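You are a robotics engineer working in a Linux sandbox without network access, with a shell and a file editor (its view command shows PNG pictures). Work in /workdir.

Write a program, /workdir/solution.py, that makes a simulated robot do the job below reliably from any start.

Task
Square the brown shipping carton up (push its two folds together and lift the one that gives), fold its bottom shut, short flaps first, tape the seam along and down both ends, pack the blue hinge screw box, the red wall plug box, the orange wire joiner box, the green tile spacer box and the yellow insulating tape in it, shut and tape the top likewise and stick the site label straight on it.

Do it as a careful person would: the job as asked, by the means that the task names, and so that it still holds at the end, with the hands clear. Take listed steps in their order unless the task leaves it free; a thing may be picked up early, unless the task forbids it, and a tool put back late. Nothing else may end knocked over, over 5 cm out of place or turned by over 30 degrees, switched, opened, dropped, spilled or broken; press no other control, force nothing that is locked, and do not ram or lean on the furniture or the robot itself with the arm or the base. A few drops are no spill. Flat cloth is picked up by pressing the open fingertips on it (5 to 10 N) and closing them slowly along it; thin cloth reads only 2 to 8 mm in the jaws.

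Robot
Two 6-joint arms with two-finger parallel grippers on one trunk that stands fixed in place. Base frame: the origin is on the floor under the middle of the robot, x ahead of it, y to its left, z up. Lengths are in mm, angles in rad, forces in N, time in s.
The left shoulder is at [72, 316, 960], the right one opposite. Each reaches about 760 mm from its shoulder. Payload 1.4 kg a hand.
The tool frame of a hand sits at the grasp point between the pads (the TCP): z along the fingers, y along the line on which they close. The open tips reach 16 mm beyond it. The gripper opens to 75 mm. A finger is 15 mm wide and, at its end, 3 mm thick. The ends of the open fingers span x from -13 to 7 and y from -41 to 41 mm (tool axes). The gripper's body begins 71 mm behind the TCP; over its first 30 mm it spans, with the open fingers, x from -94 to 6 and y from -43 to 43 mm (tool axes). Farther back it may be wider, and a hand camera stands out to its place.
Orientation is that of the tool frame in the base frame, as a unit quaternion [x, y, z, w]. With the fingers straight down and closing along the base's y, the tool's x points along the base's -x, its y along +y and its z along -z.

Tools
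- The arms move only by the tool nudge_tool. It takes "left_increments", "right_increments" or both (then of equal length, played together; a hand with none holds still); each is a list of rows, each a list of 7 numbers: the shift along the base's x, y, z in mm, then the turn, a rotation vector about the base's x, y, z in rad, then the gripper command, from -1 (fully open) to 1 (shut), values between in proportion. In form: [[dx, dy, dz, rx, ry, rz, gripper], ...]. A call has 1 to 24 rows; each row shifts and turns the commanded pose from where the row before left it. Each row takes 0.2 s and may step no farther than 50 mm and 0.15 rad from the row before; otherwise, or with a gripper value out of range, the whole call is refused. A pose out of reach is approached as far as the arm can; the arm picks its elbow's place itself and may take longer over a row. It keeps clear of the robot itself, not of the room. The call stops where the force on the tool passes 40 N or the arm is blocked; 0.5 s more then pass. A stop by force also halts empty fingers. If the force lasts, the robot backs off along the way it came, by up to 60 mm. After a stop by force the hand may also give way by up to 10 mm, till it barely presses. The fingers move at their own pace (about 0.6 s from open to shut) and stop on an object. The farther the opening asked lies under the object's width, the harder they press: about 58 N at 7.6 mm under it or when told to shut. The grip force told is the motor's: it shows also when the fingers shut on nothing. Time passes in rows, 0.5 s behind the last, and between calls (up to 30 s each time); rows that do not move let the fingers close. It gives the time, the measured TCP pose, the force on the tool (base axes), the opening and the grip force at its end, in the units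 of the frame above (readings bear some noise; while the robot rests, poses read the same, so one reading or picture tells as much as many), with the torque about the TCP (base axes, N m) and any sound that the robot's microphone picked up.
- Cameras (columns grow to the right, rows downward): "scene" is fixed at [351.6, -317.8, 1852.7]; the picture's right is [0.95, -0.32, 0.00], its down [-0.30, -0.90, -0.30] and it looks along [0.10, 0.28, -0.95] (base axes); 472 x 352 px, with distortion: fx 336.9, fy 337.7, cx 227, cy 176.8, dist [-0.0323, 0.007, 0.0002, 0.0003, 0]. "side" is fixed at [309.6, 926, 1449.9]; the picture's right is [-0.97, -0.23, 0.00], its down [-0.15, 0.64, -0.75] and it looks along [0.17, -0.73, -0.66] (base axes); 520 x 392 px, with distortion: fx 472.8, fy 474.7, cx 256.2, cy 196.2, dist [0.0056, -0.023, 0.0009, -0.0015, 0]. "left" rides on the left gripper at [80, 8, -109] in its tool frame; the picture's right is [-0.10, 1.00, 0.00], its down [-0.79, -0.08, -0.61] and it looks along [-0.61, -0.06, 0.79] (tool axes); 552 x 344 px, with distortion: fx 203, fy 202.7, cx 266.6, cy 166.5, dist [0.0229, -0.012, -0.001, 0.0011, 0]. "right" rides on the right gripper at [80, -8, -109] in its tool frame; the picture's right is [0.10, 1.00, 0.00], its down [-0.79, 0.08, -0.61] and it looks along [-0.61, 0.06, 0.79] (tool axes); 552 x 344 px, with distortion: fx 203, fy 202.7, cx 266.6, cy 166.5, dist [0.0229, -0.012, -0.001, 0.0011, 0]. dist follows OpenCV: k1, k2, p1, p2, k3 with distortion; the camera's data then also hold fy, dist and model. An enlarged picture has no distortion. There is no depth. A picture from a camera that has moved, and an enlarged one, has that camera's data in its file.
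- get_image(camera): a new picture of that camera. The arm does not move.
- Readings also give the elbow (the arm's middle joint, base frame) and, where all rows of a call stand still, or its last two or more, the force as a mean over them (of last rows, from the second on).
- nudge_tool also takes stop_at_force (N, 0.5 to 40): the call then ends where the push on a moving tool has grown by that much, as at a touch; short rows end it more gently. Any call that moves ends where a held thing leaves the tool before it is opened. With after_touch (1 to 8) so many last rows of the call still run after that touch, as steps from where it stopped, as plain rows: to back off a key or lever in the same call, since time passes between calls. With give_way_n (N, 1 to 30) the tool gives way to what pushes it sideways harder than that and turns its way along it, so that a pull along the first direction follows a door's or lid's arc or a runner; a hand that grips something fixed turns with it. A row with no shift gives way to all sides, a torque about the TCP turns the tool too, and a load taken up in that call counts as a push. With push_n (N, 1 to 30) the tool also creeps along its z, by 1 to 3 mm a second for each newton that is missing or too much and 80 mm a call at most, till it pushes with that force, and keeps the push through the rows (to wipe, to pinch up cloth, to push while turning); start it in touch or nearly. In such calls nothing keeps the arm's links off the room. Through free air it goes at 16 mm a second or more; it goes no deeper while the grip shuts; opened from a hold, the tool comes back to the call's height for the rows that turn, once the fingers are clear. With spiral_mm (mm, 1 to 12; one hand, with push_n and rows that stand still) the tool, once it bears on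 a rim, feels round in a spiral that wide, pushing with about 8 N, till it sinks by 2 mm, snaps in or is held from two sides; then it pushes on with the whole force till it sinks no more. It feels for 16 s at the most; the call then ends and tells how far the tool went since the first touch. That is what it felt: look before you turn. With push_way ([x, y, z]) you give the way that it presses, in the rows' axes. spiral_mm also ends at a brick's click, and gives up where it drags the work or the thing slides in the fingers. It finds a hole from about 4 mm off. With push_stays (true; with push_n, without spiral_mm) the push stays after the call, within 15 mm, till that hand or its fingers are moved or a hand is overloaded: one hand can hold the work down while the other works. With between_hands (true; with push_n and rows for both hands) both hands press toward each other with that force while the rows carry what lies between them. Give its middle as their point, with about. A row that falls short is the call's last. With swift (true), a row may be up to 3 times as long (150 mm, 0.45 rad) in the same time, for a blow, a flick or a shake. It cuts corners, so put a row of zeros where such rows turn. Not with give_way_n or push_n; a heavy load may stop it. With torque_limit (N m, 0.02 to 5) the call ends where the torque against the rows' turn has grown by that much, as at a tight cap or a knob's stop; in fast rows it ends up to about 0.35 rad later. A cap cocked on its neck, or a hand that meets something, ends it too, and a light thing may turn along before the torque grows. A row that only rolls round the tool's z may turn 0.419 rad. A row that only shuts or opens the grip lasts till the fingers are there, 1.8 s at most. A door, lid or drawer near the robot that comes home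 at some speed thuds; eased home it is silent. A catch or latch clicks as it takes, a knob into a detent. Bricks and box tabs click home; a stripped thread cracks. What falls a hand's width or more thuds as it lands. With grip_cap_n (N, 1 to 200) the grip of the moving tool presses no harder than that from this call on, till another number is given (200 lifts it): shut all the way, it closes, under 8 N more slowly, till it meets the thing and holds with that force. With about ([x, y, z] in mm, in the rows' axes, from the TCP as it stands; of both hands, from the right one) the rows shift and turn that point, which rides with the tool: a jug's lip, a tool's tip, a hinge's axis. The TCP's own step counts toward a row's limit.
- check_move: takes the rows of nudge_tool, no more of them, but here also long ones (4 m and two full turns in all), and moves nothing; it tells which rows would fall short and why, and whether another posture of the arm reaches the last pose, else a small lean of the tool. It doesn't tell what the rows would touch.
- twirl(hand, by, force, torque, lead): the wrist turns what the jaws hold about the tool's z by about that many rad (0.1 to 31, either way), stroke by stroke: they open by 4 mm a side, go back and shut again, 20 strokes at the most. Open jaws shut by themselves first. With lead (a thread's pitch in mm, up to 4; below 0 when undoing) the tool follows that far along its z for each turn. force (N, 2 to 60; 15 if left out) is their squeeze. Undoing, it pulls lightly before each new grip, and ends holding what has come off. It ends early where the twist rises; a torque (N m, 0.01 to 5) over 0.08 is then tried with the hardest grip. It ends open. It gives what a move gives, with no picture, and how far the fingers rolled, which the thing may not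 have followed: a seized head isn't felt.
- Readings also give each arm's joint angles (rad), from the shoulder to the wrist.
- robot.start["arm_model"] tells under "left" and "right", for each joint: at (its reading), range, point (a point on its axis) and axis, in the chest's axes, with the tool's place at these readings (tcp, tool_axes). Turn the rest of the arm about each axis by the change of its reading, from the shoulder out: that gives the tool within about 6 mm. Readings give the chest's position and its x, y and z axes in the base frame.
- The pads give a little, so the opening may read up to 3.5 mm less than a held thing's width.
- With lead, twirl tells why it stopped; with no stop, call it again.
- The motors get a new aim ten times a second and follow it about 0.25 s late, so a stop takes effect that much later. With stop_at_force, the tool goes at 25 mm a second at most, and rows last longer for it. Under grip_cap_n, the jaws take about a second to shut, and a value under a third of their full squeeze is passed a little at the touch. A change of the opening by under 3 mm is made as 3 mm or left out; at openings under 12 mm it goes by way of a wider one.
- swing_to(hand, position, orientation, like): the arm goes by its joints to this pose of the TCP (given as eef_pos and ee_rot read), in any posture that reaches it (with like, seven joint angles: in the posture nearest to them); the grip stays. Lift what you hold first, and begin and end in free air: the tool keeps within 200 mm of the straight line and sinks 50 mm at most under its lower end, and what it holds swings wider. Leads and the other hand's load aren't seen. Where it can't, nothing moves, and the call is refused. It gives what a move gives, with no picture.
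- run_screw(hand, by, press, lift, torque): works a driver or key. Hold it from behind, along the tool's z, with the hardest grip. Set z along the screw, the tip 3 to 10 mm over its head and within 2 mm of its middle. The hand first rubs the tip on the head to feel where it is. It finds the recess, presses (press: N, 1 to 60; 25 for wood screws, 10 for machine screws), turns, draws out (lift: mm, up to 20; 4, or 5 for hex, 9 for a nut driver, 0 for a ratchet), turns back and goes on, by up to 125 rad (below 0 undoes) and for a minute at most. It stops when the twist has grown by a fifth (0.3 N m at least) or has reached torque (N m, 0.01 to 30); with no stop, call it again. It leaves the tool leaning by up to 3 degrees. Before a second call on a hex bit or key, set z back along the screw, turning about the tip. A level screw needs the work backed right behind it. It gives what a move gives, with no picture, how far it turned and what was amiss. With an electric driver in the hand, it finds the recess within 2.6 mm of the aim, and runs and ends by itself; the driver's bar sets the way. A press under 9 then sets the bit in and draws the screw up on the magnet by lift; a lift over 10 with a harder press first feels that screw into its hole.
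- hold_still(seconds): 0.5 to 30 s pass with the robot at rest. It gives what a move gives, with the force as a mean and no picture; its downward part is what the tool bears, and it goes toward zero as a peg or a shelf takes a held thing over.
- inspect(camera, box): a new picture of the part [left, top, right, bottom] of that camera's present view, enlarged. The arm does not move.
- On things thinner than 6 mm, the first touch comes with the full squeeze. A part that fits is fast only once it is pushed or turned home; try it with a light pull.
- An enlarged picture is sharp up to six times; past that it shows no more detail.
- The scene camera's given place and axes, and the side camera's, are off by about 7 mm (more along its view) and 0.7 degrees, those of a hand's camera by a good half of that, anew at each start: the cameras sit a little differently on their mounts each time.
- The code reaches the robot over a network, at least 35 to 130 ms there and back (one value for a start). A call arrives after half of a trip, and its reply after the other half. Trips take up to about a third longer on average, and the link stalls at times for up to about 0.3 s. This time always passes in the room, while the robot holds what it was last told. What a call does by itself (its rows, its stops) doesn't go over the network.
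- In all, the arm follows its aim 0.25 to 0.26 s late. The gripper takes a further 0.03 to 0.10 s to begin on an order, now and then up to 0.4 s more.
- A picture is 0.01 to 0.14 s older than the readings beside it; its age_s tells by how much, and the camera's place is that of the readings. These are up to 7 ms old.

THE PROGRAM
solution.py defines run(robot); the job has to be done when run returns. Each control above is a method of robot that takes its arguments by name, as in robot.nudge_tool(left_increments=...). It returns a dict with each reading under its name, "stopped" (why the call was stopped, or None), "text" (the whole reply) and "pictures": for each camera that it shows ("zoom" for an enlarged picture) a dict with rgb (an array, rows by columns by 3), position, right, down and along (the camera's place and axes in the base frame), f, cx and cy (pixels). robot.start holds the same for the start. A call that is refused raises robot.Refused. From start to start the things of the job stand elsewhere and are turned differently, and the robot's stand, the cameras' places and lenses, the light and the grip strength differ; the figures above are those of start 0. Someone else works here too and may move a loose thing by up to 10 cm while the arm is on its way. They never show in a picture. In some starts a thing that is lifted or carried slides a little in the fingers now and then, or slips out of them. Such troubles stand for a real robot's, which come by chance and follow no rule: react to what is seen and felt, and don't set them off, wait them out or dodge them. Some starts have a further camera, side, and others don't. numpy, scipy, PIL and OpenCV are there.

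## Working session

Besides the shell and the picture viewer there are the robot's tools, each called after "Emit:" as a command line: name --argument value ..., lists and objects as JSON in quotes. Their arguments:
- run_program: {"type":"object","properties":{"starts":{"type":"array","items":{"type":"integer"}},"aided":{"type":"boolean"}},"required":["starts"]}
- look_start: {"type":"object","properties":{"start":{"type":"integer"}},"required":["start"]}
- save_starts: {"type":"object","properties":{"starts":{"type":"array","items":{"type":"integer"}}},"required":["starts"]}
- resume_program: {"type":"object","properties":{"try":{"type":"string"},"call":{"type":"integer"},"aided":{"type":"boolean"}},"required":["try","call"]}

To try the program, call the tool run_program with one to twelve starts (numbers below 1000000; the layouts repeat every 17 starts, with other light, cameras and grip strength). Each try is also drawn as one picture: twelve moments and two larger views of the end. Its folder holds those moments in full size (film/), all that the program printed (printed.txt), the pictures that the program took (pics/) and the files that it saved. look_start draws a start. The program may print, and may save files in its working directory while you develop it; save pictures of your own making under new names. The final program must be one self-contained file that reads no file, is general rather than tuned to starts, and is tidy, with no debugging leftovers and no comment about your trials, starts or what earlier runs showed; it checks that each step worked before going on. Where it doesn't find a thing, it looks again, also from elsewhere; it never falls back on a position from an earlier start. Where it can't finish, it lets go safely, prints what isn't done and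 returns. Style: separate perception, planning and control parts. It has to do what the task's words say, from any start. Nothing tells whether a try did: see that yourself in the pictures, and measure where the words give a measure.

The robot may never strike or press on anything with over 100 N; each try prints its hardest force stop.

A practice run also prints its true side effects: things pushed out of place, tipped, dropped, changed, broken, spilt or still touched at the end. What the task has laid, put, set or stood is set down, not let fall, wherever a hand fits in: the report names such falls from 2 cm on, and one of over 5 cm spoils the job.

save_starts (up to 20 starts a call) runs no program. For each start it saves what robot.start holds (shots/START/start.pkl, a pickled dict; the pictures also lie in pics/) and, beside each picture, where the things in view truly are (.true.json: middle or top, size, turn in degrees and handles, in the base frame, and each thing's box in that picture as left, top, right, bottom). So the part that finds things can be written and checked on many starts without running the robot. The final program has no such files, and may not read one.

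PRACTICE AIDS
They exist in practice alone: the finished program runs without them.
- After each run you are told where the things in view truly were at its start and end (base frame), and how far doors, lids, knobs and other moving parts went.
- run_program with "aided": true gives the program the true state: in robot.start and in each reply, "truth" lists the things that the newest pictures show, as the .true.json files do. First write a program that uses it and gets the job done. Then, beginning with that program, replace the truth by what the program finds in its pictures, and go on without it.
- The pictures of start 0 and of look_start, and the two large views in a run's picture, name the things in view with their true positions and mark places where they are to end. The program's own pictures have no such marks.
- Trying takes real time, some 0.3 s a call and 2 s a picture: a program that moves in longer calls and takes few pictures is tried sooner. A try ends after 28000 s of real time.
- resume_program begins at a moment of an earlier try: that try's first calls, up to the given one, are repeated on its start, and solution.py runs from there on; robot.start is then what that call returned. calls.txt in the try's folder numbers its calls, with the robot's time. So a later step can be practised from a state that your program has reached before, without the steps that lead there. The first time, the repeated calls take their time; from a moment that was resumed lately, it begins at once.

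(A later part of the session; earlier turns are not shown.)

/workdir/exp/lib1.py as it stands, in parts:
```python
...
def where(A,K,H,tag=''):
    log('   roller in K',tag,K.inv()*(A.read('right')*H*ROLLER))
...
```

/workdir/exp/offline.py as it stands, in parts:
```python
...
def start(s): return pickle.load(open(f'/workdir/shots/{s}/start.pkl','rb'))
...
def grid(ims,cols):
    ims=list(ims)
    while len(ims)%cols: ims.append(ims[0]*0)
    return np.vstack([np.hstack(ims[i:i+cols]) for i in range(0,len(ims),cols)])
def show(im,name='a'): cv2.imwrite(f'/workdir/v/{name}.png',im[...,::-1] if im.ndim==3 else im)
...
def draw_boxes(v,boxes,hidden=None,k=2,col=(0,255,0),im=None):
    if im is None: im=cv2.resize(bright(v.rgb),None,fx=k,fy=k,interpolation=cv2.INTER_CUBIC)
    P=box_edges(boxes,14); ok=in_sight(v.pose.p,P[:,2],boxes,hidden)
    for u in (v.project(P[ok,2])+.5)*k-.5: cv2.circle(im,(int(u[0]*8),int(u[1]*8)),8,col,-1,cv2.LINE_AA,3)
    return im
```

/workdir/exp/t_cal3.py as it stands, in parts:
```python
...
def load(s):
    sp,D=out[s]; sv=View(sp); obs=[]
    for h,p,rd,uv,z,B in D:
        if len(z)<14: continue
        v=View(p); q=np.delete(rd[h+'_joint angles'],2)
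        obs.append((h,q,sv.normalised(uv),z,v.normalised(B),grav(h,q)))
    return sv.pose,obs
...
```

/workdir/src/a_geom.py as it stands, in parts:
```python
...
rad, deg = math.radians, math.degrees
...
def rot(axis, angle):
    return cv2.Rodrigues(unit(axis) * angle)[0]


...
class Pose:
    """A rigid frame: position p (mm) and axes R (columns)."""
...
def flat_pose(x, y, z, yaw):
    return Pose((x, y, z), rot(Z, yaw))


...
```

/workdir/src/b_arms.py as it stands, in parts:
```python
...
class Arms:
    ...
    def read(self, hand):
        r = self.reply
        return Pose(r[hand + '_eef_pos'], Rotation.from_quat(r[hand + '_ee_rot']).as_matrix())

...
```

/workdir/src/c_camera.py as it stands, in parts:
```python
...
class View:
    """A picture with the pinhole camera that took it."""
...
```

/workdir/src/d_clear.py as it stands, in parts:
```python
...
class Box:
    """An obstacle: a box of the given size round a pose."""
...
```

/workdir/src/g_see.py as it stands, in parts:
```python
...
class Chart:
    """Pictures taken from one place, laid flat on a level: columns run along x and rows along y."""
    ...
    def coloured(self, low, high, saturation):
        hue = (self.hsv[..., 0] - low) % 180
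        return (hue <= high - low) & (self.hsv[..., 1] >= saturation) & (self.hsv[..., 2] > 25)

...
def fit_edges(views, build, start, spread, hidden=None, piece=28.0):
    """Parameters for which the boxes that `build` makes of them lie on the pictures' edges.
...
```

View /workdir/v/a.png

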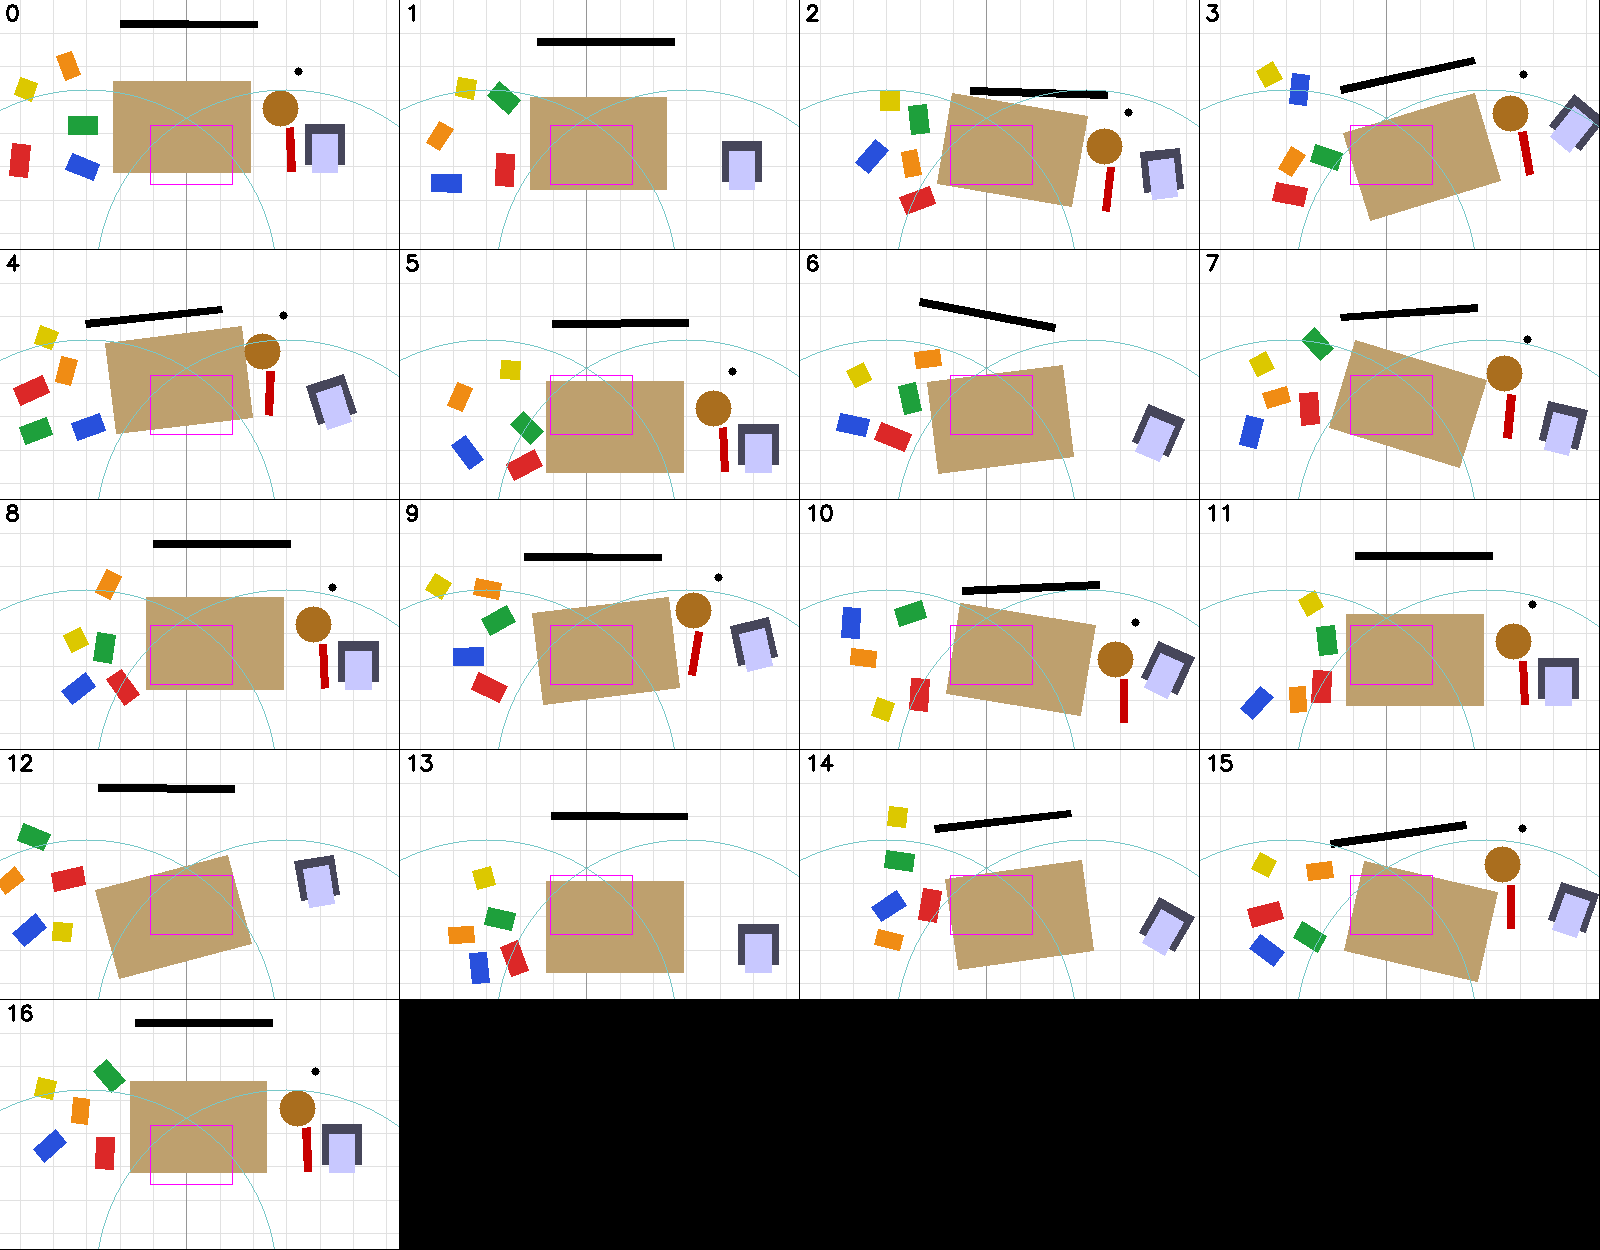

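```bash
cd /workdir; cat > /tmp/t.py <<'E'
exec(open('/workdir/exp/offline.py').read())
LAY=pickle.load(open('/workdir/old/lay.pkl','rb'))
ims=[]
for s in (2,8,3,10,13,15):
    st=start(s); views=[View(st['pictures'][c]) for c in('scene','side')]; b=LAY[s%17]['board']
    def build(x): return [Box(flat_pose(x[0],x[1],740,x[2])*Pose(R=rot(Y,x[3]))*Pose((0,0,x[4]/2)),(3,x[5],x[4]))]
    x,sh=fit_edges(views,build,(b[0],b[1],rad(b[2]),0.45,300,410),(12,12,.03,.25,40,15),piece=50)
    print(s,x[:2],deg(x[2]),'lean',deg(x[3]),x[4:],sh)
    if s in(2,8): ims+=[cv2.resize(draw_boxes(v,build(x)),(760,570)) for v in views]
show(grid(ims,2))
SS=sorted(int(f.split('/')[3]) for f in glob.glob('/workdir/shots/*/start.pkl')); E={}
for s in SS:
    ch=Chart([View(start(s)['pictures']['scene'])],(100,-700),(500,500),740,4); m=ch.coloured(8,35,32)
    m=cv2.morphologyEx(m.astype(np.uint8),cv2.MORPH_OPEN,np.ones((9,9)))
    first=np.where(m.any(1),m.argmax(1),999)*4+100; E.setdefault(s%17,[]).append(int(np.percentile(first,25)))
for k in sorted(E): print(k,E[k],LAY[k]['carton'])
E
python3 /tmp/t.py
```

```text
2 [ 616.8 -152. ] -1.6201201871094448 lean 28.172894735553395 [310.1 418.1] 1.0
8 [ 763.1 -106.5] -0.16956627022074947 lean 29.820936881061606 [300.4 424.2] 1.0
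3 [665.3 -55.6] 13.14795055335219 lean 30.521355052867445 [291.7 407. ] 0.9761904761904762
10 [ 616.5 -129.3] 2.821171672277122 lean 28.25733990390611 [325.2 418. ] 1.0
13 [ 665.7 -103.7] -0.05305268864312096 lean 27.41071878139924 [306.9 417.1] 0.9864864864864865
15 [629.1 -50.6] 8.994860154288416 lean 30.442458764246776 [316.5 422. ] 1.0
0 [320, 400, 320, 344, 324] [520. 100. -90.]
1 [256, 268, 360, 272, 284] [470.  50. -90.]
2 [232, 228, 212, 320] [ 465.    7. -100.]
3 [248, 256, 288] [405. -25. -73.]
4 [276, 364, 276] [499. 107. -83.]
5 [184, 236, 184] [370.   0. -90.]
6 [232, 268, 236] [381.  43. -83.]
7 [236, 264, 252, 220] [ 463.   18. -107.]
8 [332, 384, 272] [470.   0. -90.]
9 [300, 272, 304] [437.  26. -83.]
10 [196, 176, 200] [435. -18. -99.]
11 [292, 228, 220] [420.   0. -90.]
12 [272, 272] [377. 121. -75.]
13 [244, 196] [370.   0. -90.]
14 [343, 228, 232] [393. -15. -82.]
15 [228, 216, 296, 216] [ 404.  -20. -103.]
16 [340, 324, 392, 332] [520.  50. -90.]
```

View /workdir/v/a.png

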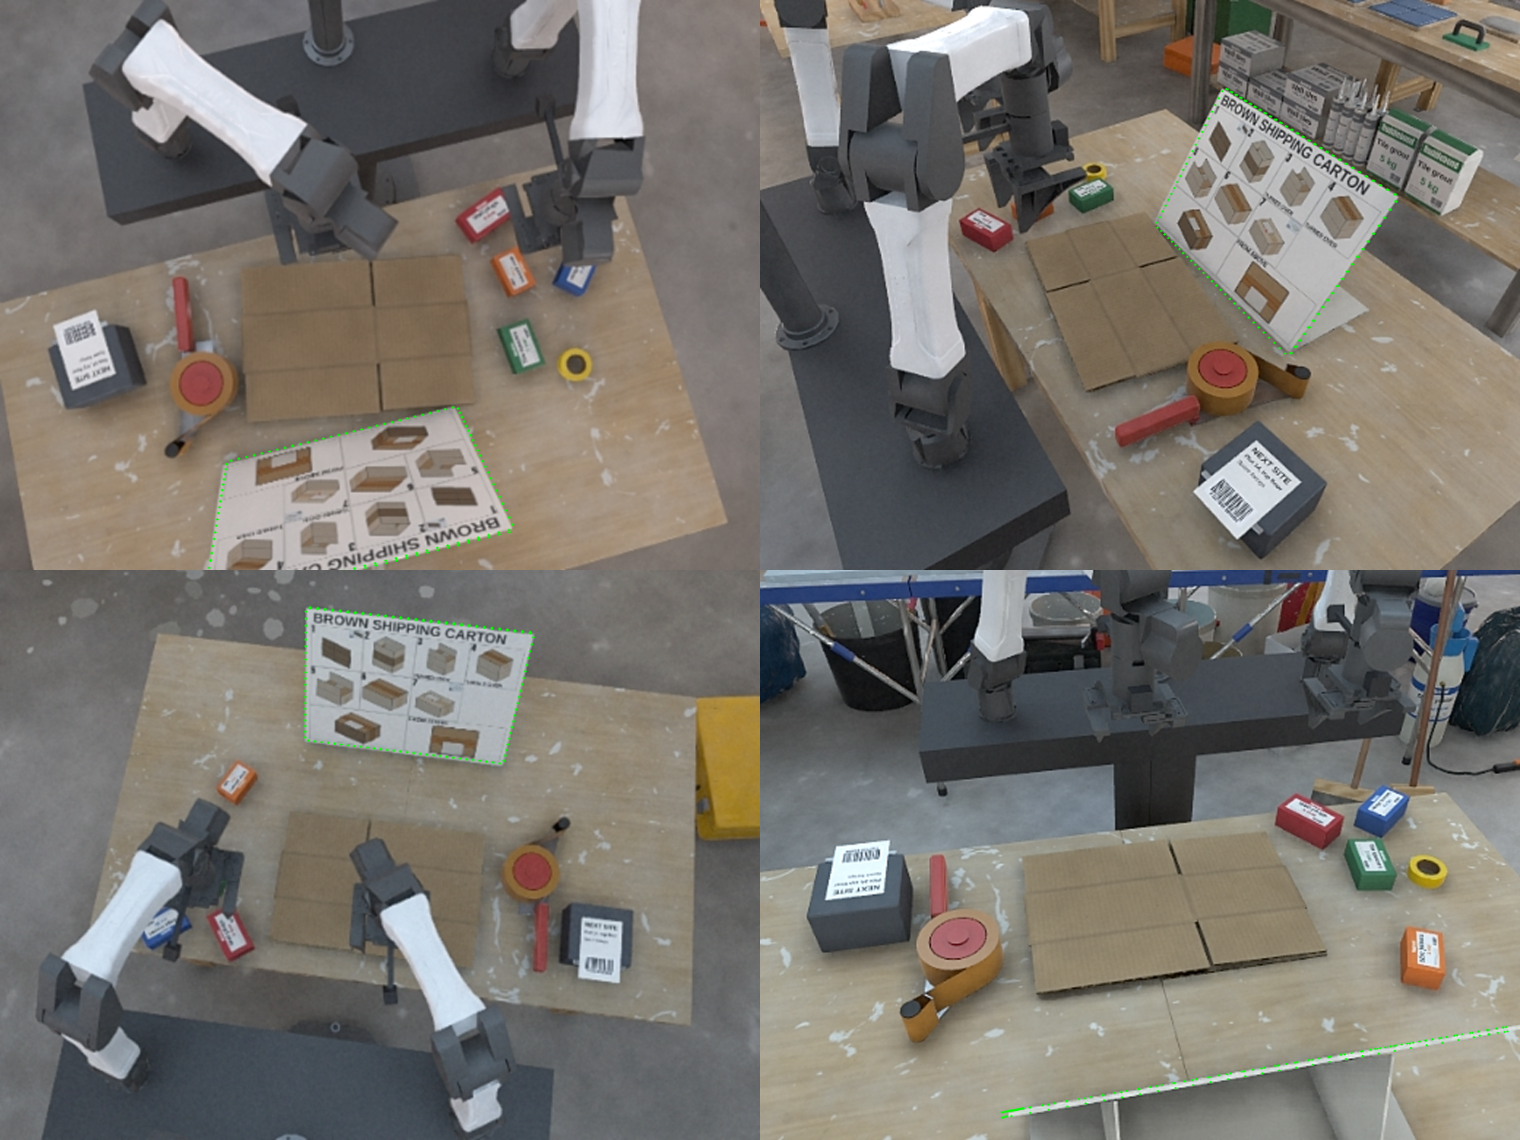

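```bash
cd /workdir
grep -l "s_tip(" exp/*.py runs/*/*.py 2>/dev/null; ls runs/033_start8 | head -20; sed 's/  */ /g; s/\[ /[/g' runs/033_start8/log.txt | grep -v "^TRUE" | cut -c1-170 | head -70
```

```text
exp/lib1.py
runs/033_start8/solution.py
runs/034_start8/solution.py
runs/035_start8/solution.py
runs/036_start8/solution.py
runs/037_start8/solution.py
runs/038_start8/solution.py
runs/039_start8/solution.py
runs/040_start8/solution.py
runs/041_start8/solution.py
runs/042_start8/solution.py
runs/043_start8/solution.py
runs/044_start8/solution.py
runs/045_start8/solution.py
runs/046_start8/solution.py
runs/047_start8/solution.py
runs/048_start8/solution.py
runs/049_start8/solution.py
runs/050_start8/solution.py
runs/051_start8/solution.py
runs/052_start8/solution.py
runs/053_start8/solution.py
runs/054_start8/solution.py
runs/055_start8/solution.py
runs/056_start8/solution.py
runs/057_start13/solution.py
runs/057_start2/solution.py
runs/057_start3/solution.py
runs/057_start8/solution.py
calls.txt
film
film.png
hist.pkl
log.txt
pics
printed.txt
s001_left20_side.pkl
s001_left20_side.png
s002_left45_side.pkl
s002_left45_side.png
s003_left70_side.pkl
s003_left70_side.png
s004_left90_side.pkl
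s004_left90_side.png
s005_left110_side.pkl
s005_left110_side.png
s006_left130_side.pkl
s006_left130_side.png
s007_free_side.pkl
 #107 t168 nudge L [446.9 144.6 1004.6] F[-2.3 0.7 -0.9] w0.0 R [445.5 -173.6 958. ] F[1.7 -0.1 0.8] w0.0
 #108 t170 nudge L [446.1 125. 1006.8] F[1. 1.1 0.6] w0.0 R [445.2 -154.1 957.6] F[-1. -0.7 0.4] w0.0
 #109 t171 nudge L [444.4 97.3 1005.6] F[0.9 3.4 1.3] w0.0 R [445.3 -149.2 958.7] F[-1. -2.8 -0.3] w0.0
CARTON carton [361.0, -14.0, 876.0] yaw -89.0 tilt 90 bbf=1.4 bw=90.4 fbf=0 lbf=19.5 lw=89.6 rbf=3.4 rtf=0 rw=89.6
 #112 t172 nudge L [444.6 69. 990.4] F[-0.2 2.8 1.8] w0.0 R [445.3 -149.9 957.5] F[-0.7 -0.9 -0.8] w0.0
CARTON carton [361.0, -14.0, 876.0] yaw -89.0 tilt 90 bbf=1.4 bw=90.5 fbf=0 lbf=43 lw=89.5 rbf=3.4 rtf=0 rw=89.5
 #114 t174 nudge L [444.5 50.1 967. ] F[0.6 1. 3.9] w0.0 R [446. -151.4 957. ] F[-0.3 0.1 -0.4] w0.0
CARTON carton [361.0, -14.0, 876.0] yaw -89.0 tilt 90 bbf=1.4 bw=90.5 fbf=0 lbf=66.8 lw=89.5 rbf=1.8 rtf=0 rw=89.5
 #116 t175 nudge L [444.6 46.1 939.2] F[-0.7 0.9 1.8] w0.0 R [446.4 -152.4 957.1] F[0.1 0.4 1.2] w0.0
CARTON carton [360.0, -13.0, 876.0] yaw -89.0 tilt 90 bbf=1.4 bw=90.8 fbf=0 lbf=92.6 ltf=-0 lw=89.2 rbf=1.5 rw=89.2
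 #118 t177 nudge L [438.8 66.4 910.7] F[-0.4 0.5 2.3] w0.0 R [446.3 -152.3 957. ] F[0. 0.6 0. ] w0.0
CARTON carton [356.0, 5.0, 876.0] yaw -88.0 tilt 90 bbf=1.4 bw=92.5 fbf=0 lbf=118.9 ltf=-0 lw=87.5 rbf=1.5 rw=87.5
 #120 t178 nudge L [434.5 90.6 893.7] F[0.9 -1.5 3.5] w0.0 R [446.3 -152.3 957. ] F[0.1 -0.9 -0.1] w0.0
CARTON carton [354.0, 33.0, 876.0] yaw -89.0 tilt 90 bbf=1.4 bw=92.8 fbf=0 lbf=129.8 ltf=-0 lw=87.2 rbf=1.4 rw=87.2
 #122 t182 nudge L [446.1 131.2 997.9] F[2. 1.1 0.4] w0.0 R [444.4 -173.8 954.6] F[0. -0.2 -0.1] w0.0
CARTON carton [354.0, 32.0, 876.0] yaw -89.0 tilt 90 bbf=1.4 bw=92.2 fbf=0 lbf=68.8 lw=87.8 rbf=1.4 rtf=0 rw=87.8
 #124 t184 nudge L [440.2 188.7 930.5] F[0.5 0. 0.3] w0.0 R [438.8 -131.2 999.7] F[0.3 0.1 -1.3] w0.0
 #125 t185 nudge L [441. 168. 930.5] F[0.6 0.2 0.1] w0.0 R [437. -110.2 1002.6] F[0. -0.5 0.1] w0.0
 #126 t186 nudge L [440.1 165.4 930.5] F[-0.9 3.9 0.1] w0.0 R [438.9 -83.9 999.8] F[-0.4 -5.3 1.3] w0.0
CARTON carton [355.0, 32.0, 877.0] yaw -89.0 tilt 90 bbf=1.4 bw=92.4 fbf=0 lbf=68.7 ltf=-0 lw=87.6 rbf=17.7 rw=87.6
 #128 t188 nudge L [440.3 165.7 930.7] F[-1.1 1.7 0.2] w0.0 R [437.6 -57.1 984.1] F[1. -3.1 3.5] w0.0
CARTON carton [355.0, 33.0, 876.0] yaw -89.0 tilt 90 bbf=0.8 bw=92.4 fbf=0 lbf=68.7 ltf=-0 lw=87.6 rbf=43.8 rw=87.6
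 #130 t189 nudge L [440.7 165.9 931.1] F[-1. 0. 0.4] w0.0 R [437.5 -40.7 963.7] F[-3. -2.7 4. ] w0.0
CARTON carton [355.0, 33.0, 876.0] yaw -89.0 tilt 90 bbf=0.1 bw=92.4 fbf=0 lbf=68.7 ltf=-0 lw=87.6 rbf=67.9 rw=87.6
 #132 t191 nudge L [441. 166.6 930.8] F[1.1 0.2 -0.4] w0.0 R [437.3 -36.5 933.1] F[-0.4 0.6 3.9] w0.0
CARTON carton [354.0, 32.0, 876.0] yaw -89.0 tilt 90 bbf=-0.1 bw=92.3 fbf=0 lbf=68.7 ltf=-0 lw=87.7 rbf=102.8 rw=87.7
 #134 t192 nudge L [441. 166.6 930.7] F[1.1 0.5 0.3] w0.0 R [426.6 -54.3 900.9] F[0.3 0.6 2.3] w0.0
CARTON carton [352.0, -8.0, 876.0] yaw -88.0 tilt 90 bbf=-0.1 bw=92.3 fbf=0 lbf=68.6 lw=87.7 rbf=121.6 rtf=0 rw=87.7
 #136 t194 nudge L [440.9 166.6 930.7] F[1.2 -0.1 -0.7] w0.0 R [425.4 -70.5 886.3] F[0.4 1.3 2.3] w0.0
CARTON carton [352.0, -27.0, 878.0] yaw -88.0 tilt 90 bw=91.9 fbf=-0 ftf=1.3 lbf=74.7 lw=88.1 rbf=127.7 rtf=0 rw=88.1
 #138 t197 nudge L [439.1 188.7 929.5] F[0.4 -0.2 0.1] w0.0 R [439.6 -114.4 991.3] F[0.3 0.2 0. ] w0.0
CARTON carton [355.0, -26.0, 876.0] yaw -88.0 tilt 90 bbf=-0.1 bw=92.3 fbf=-0.1 lbf=63.7 ltf=-0 lw=87.7 rbf=69.2 rw=87.7
```

```bash
cd /workdir; for n in 033 034; do sed -n '/^def body/,/^def run/p' runs/${n}_start8/solution.py; done; sed -n '/^def body/,/^def run/p' runs/044_start8/solution.py; sed -n '/^def body/,/^def run/p' runs/051_start8/solution.py; sed 's/  */ /g; s/\[ /[/g' runs/044_start8/log.txt | cut -c1-200 | head -40
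```

```text
def body(r):
    A=resume(r,32,106)
    C=Pose((448,-13,876))
    for h,o,ds in (('left','right',25),('right','left',-8)):
        A.move(**{h:[s_tip(C,h,0,72,25)],o:[s_tip(C,o,0,ds,25)]})
        A.move(**{h:[s_tip(C,h,0,72,4)],o:[s_tip(C,o,0,ds,4)]},step=10)
        a0=0
        for a in (20,45,70,90,110,130):
            bs=np.linspace(a0,a,4)[1:]; a0=a
            M=lambda b:min(b/13*0.28,0.28+0.002*(b-13))
            A.move(**{h:[s_tip(C,h,b,72-b/13,3,F=M(b)/0.07) for b in bs],o:[s_tip(C,o,0,ds,3,F=max(0,M(b)/0.07*math.cos(rad(b))-1.5*math.sin(rad(b)))) for b in bs]},step=20)
            look(r,'%s%d'%(h,a))
        A.move(**{h:[s_tip(C,h,b,62,10) for b in (110,90,70,50,30,0)],o:s_tip(C,o,0,ds,25)},step=20)
        C=Pose(look(r,'free').p)


def run(robot):
def body(r):
    A=resume(r,33,138)
    C=Pose((442,-25,876)); boxes=things8()+[GUN8]+carton_boxes(Pose(C.p,upright(0,0,True).R),lower=(rad(66),0))
    RL=fwd(35,-35); 
    def right(b,d=70,gap=7,F=0,y=-30):
        p,n=l_point(C,1,b,d,y,gap); return press_tip('right',p,fwd(50,85),-n*F)
    def left(b,d,y,gap=3,F=0):
        p,n=l_point(C,-1,b,d,y,gap); return press_tip('left',p,RL,-n*F)
    travel(A,'right',right(0,gap=22).moved(Z*40),boxes); A.go('right',right(0,gap=22))
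    travel(A,'left',left(0,40,-30,25),boxes)
    A.move(left=left(0,40,-30),right=right(0),step=8); look(r,'ready')
    a0=0
    for a in (15,30,45,60,75,90):
        bs=np.linspace(a0,a,3)[1:]; a0=a
        A.move(right=[right(b,gap=7-b/22,F=7) for b in bs],left=[left(0,40,-30,F=max(0,7*math.cos(rad(b))-2*math.sin(rad(b)))) for b in bs],step=15)
        look(r,'far%d'%a)
    A.move(right=right(90,gap=3,F=12),left=[left(0,40,-30,15),left(0,72,40,15),left(0,72,40)],step=15)
    a0=0
    for a in (15,30,45,60,75,90):
        bs=np.linspace(a0,a,3)[1:]; a0=a
        A.move(left=[left(b,72,40,F=7) for b in bs],step=15)
        look(r,'near%d'%a)
    A.move(left=[left(b,72,40,10) for b in (90,70,50,30,10,0)]); look(r,'nearfree')
    A.move(right=[right(b,gap=12) for b in (90,70,50,30,10,0)]); look(r,'free')


def run(robot):
def body(r):
    A=resume(r,43,183)
    K=frameK(look(r,'a'))
    A.go('left',[holdK(K,45,5),holdK(K,45,3,dz=30),holdK(K,45,0,dz=85)],step=15); K=frameK(look(r,'free'))
    boxes=kboxes(K,(90,45))
    take_gun(r,A,boxes,end=2)
    A.set_grip(left=opening(60)); travel(A,'left',palm(K,38,-50,dz=85),boxes)
    for dz,F in ((50,3),(25,7),(0,10),(0,15)):
        A.go('left',palm(K,38,-50,dz=dz,F=F),step=15); look(r,'palm%d_%d'%(dz,F))


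def run(robot):
def body(r):
    A=resume(r,49,232)
    K=frameK(look(r,'a')); H=true_gun(r,A,held(-72,(36.3,-2.4,22.1)))
    def g(steps,tag,step=12,x=3,pic=None,**k):
        A.go('right',[gunK(K,H,*s,x=x,**k) for s in steps],step=step); where(A,K,H,tag)
        if pic is not None: true_gun(r,A,H)
    A.go('left',palm(K,-42,-55,F=22,az=-15,Fy=4))
    k=dict(az=15,lean=-4)
    g([(END+25,TOP-56,10)],'left',**k)
    for F in (4,6,7,8,9): g([(END+12,TOP-56,8,-F,0)],'lleg%g'%F,pic=1 if F in(7,9) else None,**k)
    k=dict(az=8,lean=-4)
    g([(END+12,TOP-56,8,-9,0)],'az8',pic=1,**k)
    for z in (46,36,26,18): g([(END+12,TOP-z,8,-9,0)],'lup%d'%z,step=8,pic=1,**k)
    g([(END+20,TOP-19,12),(END+18,TOP+20,20),(108,TOP+22,25)],'ledge',az=10); H=true_gun(r,A,H)
    g([(112,TOP+12,25,0,-7.5)],'lpress',pic=70,az=10)
    g([(20,TOP+12,25,0,-7.5)],'lroll',pic=50,az=10)
    g([(20,TOP+45,25),(-190,TOP+60,25)],'away',step=25,pic=0)
    A.go('left',[palm(K,-42,-55,F=3,az=-15),palm(K,-42,-55,dz=40,az=-15)],step=20)
    travel(A,'left',tip_pose(K*vec(0,END+90,TOP+30),vec(0.1,0.1,-1),vec(-0.3,1,0)),kboxes(K,(90,90)),oextra=placed(gun_balls(),H)); r.snap('hand','left',K*vec(0,END,0),260)


def run(robot):
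CARTON carton [346.0, -23.0, 876.0] yaw -89.0 tilt 90 bbf=90.3 bw=92.3 fbf=90.3 lbf=90 ltf=-0 lw=87.7 rbf=90 rw=87.7
TRUE carton shear -2 [432.8 -24.9 876.1] x [0.1 100. 0.1] z [-0.2 0.2 -100. ] n 9 res 2.0
 #186 t261 nudge L [427.2 24.6 1030.4] F[-1.8 2.4 -1.3] w53.9 R [478.2 -129.5 1009.2] F[-0.3 -0.9 -0.2] w0.0
CARTON carton [347.0, -23.0, 876.0] yaw -89.0 tilt 90 bbf=53.2 bw=92.3 fbf=52.7 lbf=88.9 lw=87.7 rbf=88.9 rtf=0 rw=87.7
TRUE carton shear -2 [434.2 -25.1 876.1] x [0.1 100. -0.1] z [0.2 -0.2 -100. ] n 9 res 2.0
 #188 t263 nudge L [427.2 24.7 1030.6] F[-0. 0.2 -0.6] w53.9 R [478.3 -129.3 1009.4] F[1.4 0.4 0.2] w42.2
 travel right clear 4 -> 19 margin 0.67
 #189 t266 nudge L [427.2 24.6 1030.8] F[0.1 -0.6 -0.9] w53.9 R [377.2 -410.9 836.3] F[1.1 -0.1 -1. ] w42.2
 #190 t268 nudge L [427.2 24.6 1030.9] F[-0.2 1.7 -1. ] w53.9 R [377. -412.5 767.9] F[0.2 0.5 1. ] w42.2
 #191 t270 nudge L [426.9 24.6 1031. ] F[-0.1 0.2 -0.4] w53.9 R [376. -413.6 766.4] F[0.2 0. 0.3] w22.7
[0.79, 0.68, 0.63, 0.61, 0.55, 1.15, 0.77]
 #192 t276 nudge L [427. 24.6 1031.3] F[-0.6 0.8 0.6] w53.9 R [405.2 -403.8 1005.2] F[0. 0.7 -3.6] w22.0
 #193 t281 nudge L [427.3 24.4 1031.7] F[0.3 0.8 0. ] w53.9 R [497.6 -402.1 1039.4] F[0.6 -0.8 -2.6] w22.0
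 #194 t282 nudge L [427.3 24.4 1031.7] F[0.1 0.2 -0.1] w53.9 R [497.4 -402.9 1039.6] F[0. -0.2 -3.7] w21.8
GUN age 0 centre [526.0, -386.0, 908.0] tilt 82 low 752.0 in hand: handle [36.3 -2.4 22.1] phi -72 c-h [89.1 14.6 28.4]
 #196 t283 nudge L [427.1 24.7 1032.6] F[-0.4 0.3 -0.7] w60.0 R [497.4 -402.9 1039.5] F[-0.1 -0. -3.8] w21.8
 travel left clear 31 -> 26 margin 0.70
 #197 t288 nudge L [468.2 -70.7 1054.1] F[-1.8 2.6 0.9] w60.0 R [497.3 -402.8 1039.3] F[0. -0.3 -3.4] w21.8
 #198 t289 nudge L [468. -71.4 1015.2] F[0.2 -0.1 2.6] w59.7 R [497.4 -402.7 1039.2] F[0.3 0.2 -4. ] w21.8
CARTON carton [349.0, -23.0, 876.0] yaw -89.0 tilt 90 bbf=54.5 bw=92.3 fbf=54.1 lbf=88.9 lw=87.7 rbf=88.9 rw=87.7
TRUE carton shear -2 [435.4 -25.2 876. ] x [0.3 100. 0. ] z [0.1 0. -100. ] n 8 res 2.5
 #200 t291 nudge L [465.6 -71.7 984. ] F[-1.4 -0.2 6. ] w59.5 R [497.3 -402.8 1039.2] F[-0.1 -0.3 -3.2] w21.8
CARTON carton [350.0, -23.0, 876.0] yaw -89.0 tilt 90 bbf=75.6 bw=92.3 fbf=75.4 lbf=89.4 lw=87.7 rbf=89.4 rw=87.7
TRUE carton shear -2 [436.8 -25.2 876. ] x [0.4 100. 0. ] z [0. 0. -100.] n 8 res 2.4
 #202 t292 nudge L [465.3 -71.8 964.3] F[-2. 2. 9.7] w59.1 R [497.3 -402.8 1039.1] F[0.4 0.5 -3.8] w21.8
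CARTON carton [350.0, -23.0, 876.0] yaw -89.0 tilt 90 bbf=90.2 bw=92.3 fbf=87.5 lbf=90 lw=87.7 rbf=90 rw=87.7
TRUE carton shear -2 [437. -25.2 876. ] x [0.4 100. 0. ] z [0. 0. -100.] n 8 res 2.4
 #204 t294 nudge L [464.6 -71.7 962.1] F[-0.2 1. 14. ] w58.6 R [497.4 -402.8 1038.8] F[0.7 -0.6 -4.1] w21.8
CARTON carton [350.0, -23.0, 876.0] yaw -89.0 tilt 90 bbf=90.3 bw=92.3 fbf=87.6 lbf=90 lw=87.7 rbf=90 rw=87.7
TRUE carton shear -2 [437. -25.2 876. ] x [0.4 100. 0. ] z [0. 0. -100.] n 8 res 2.4
```

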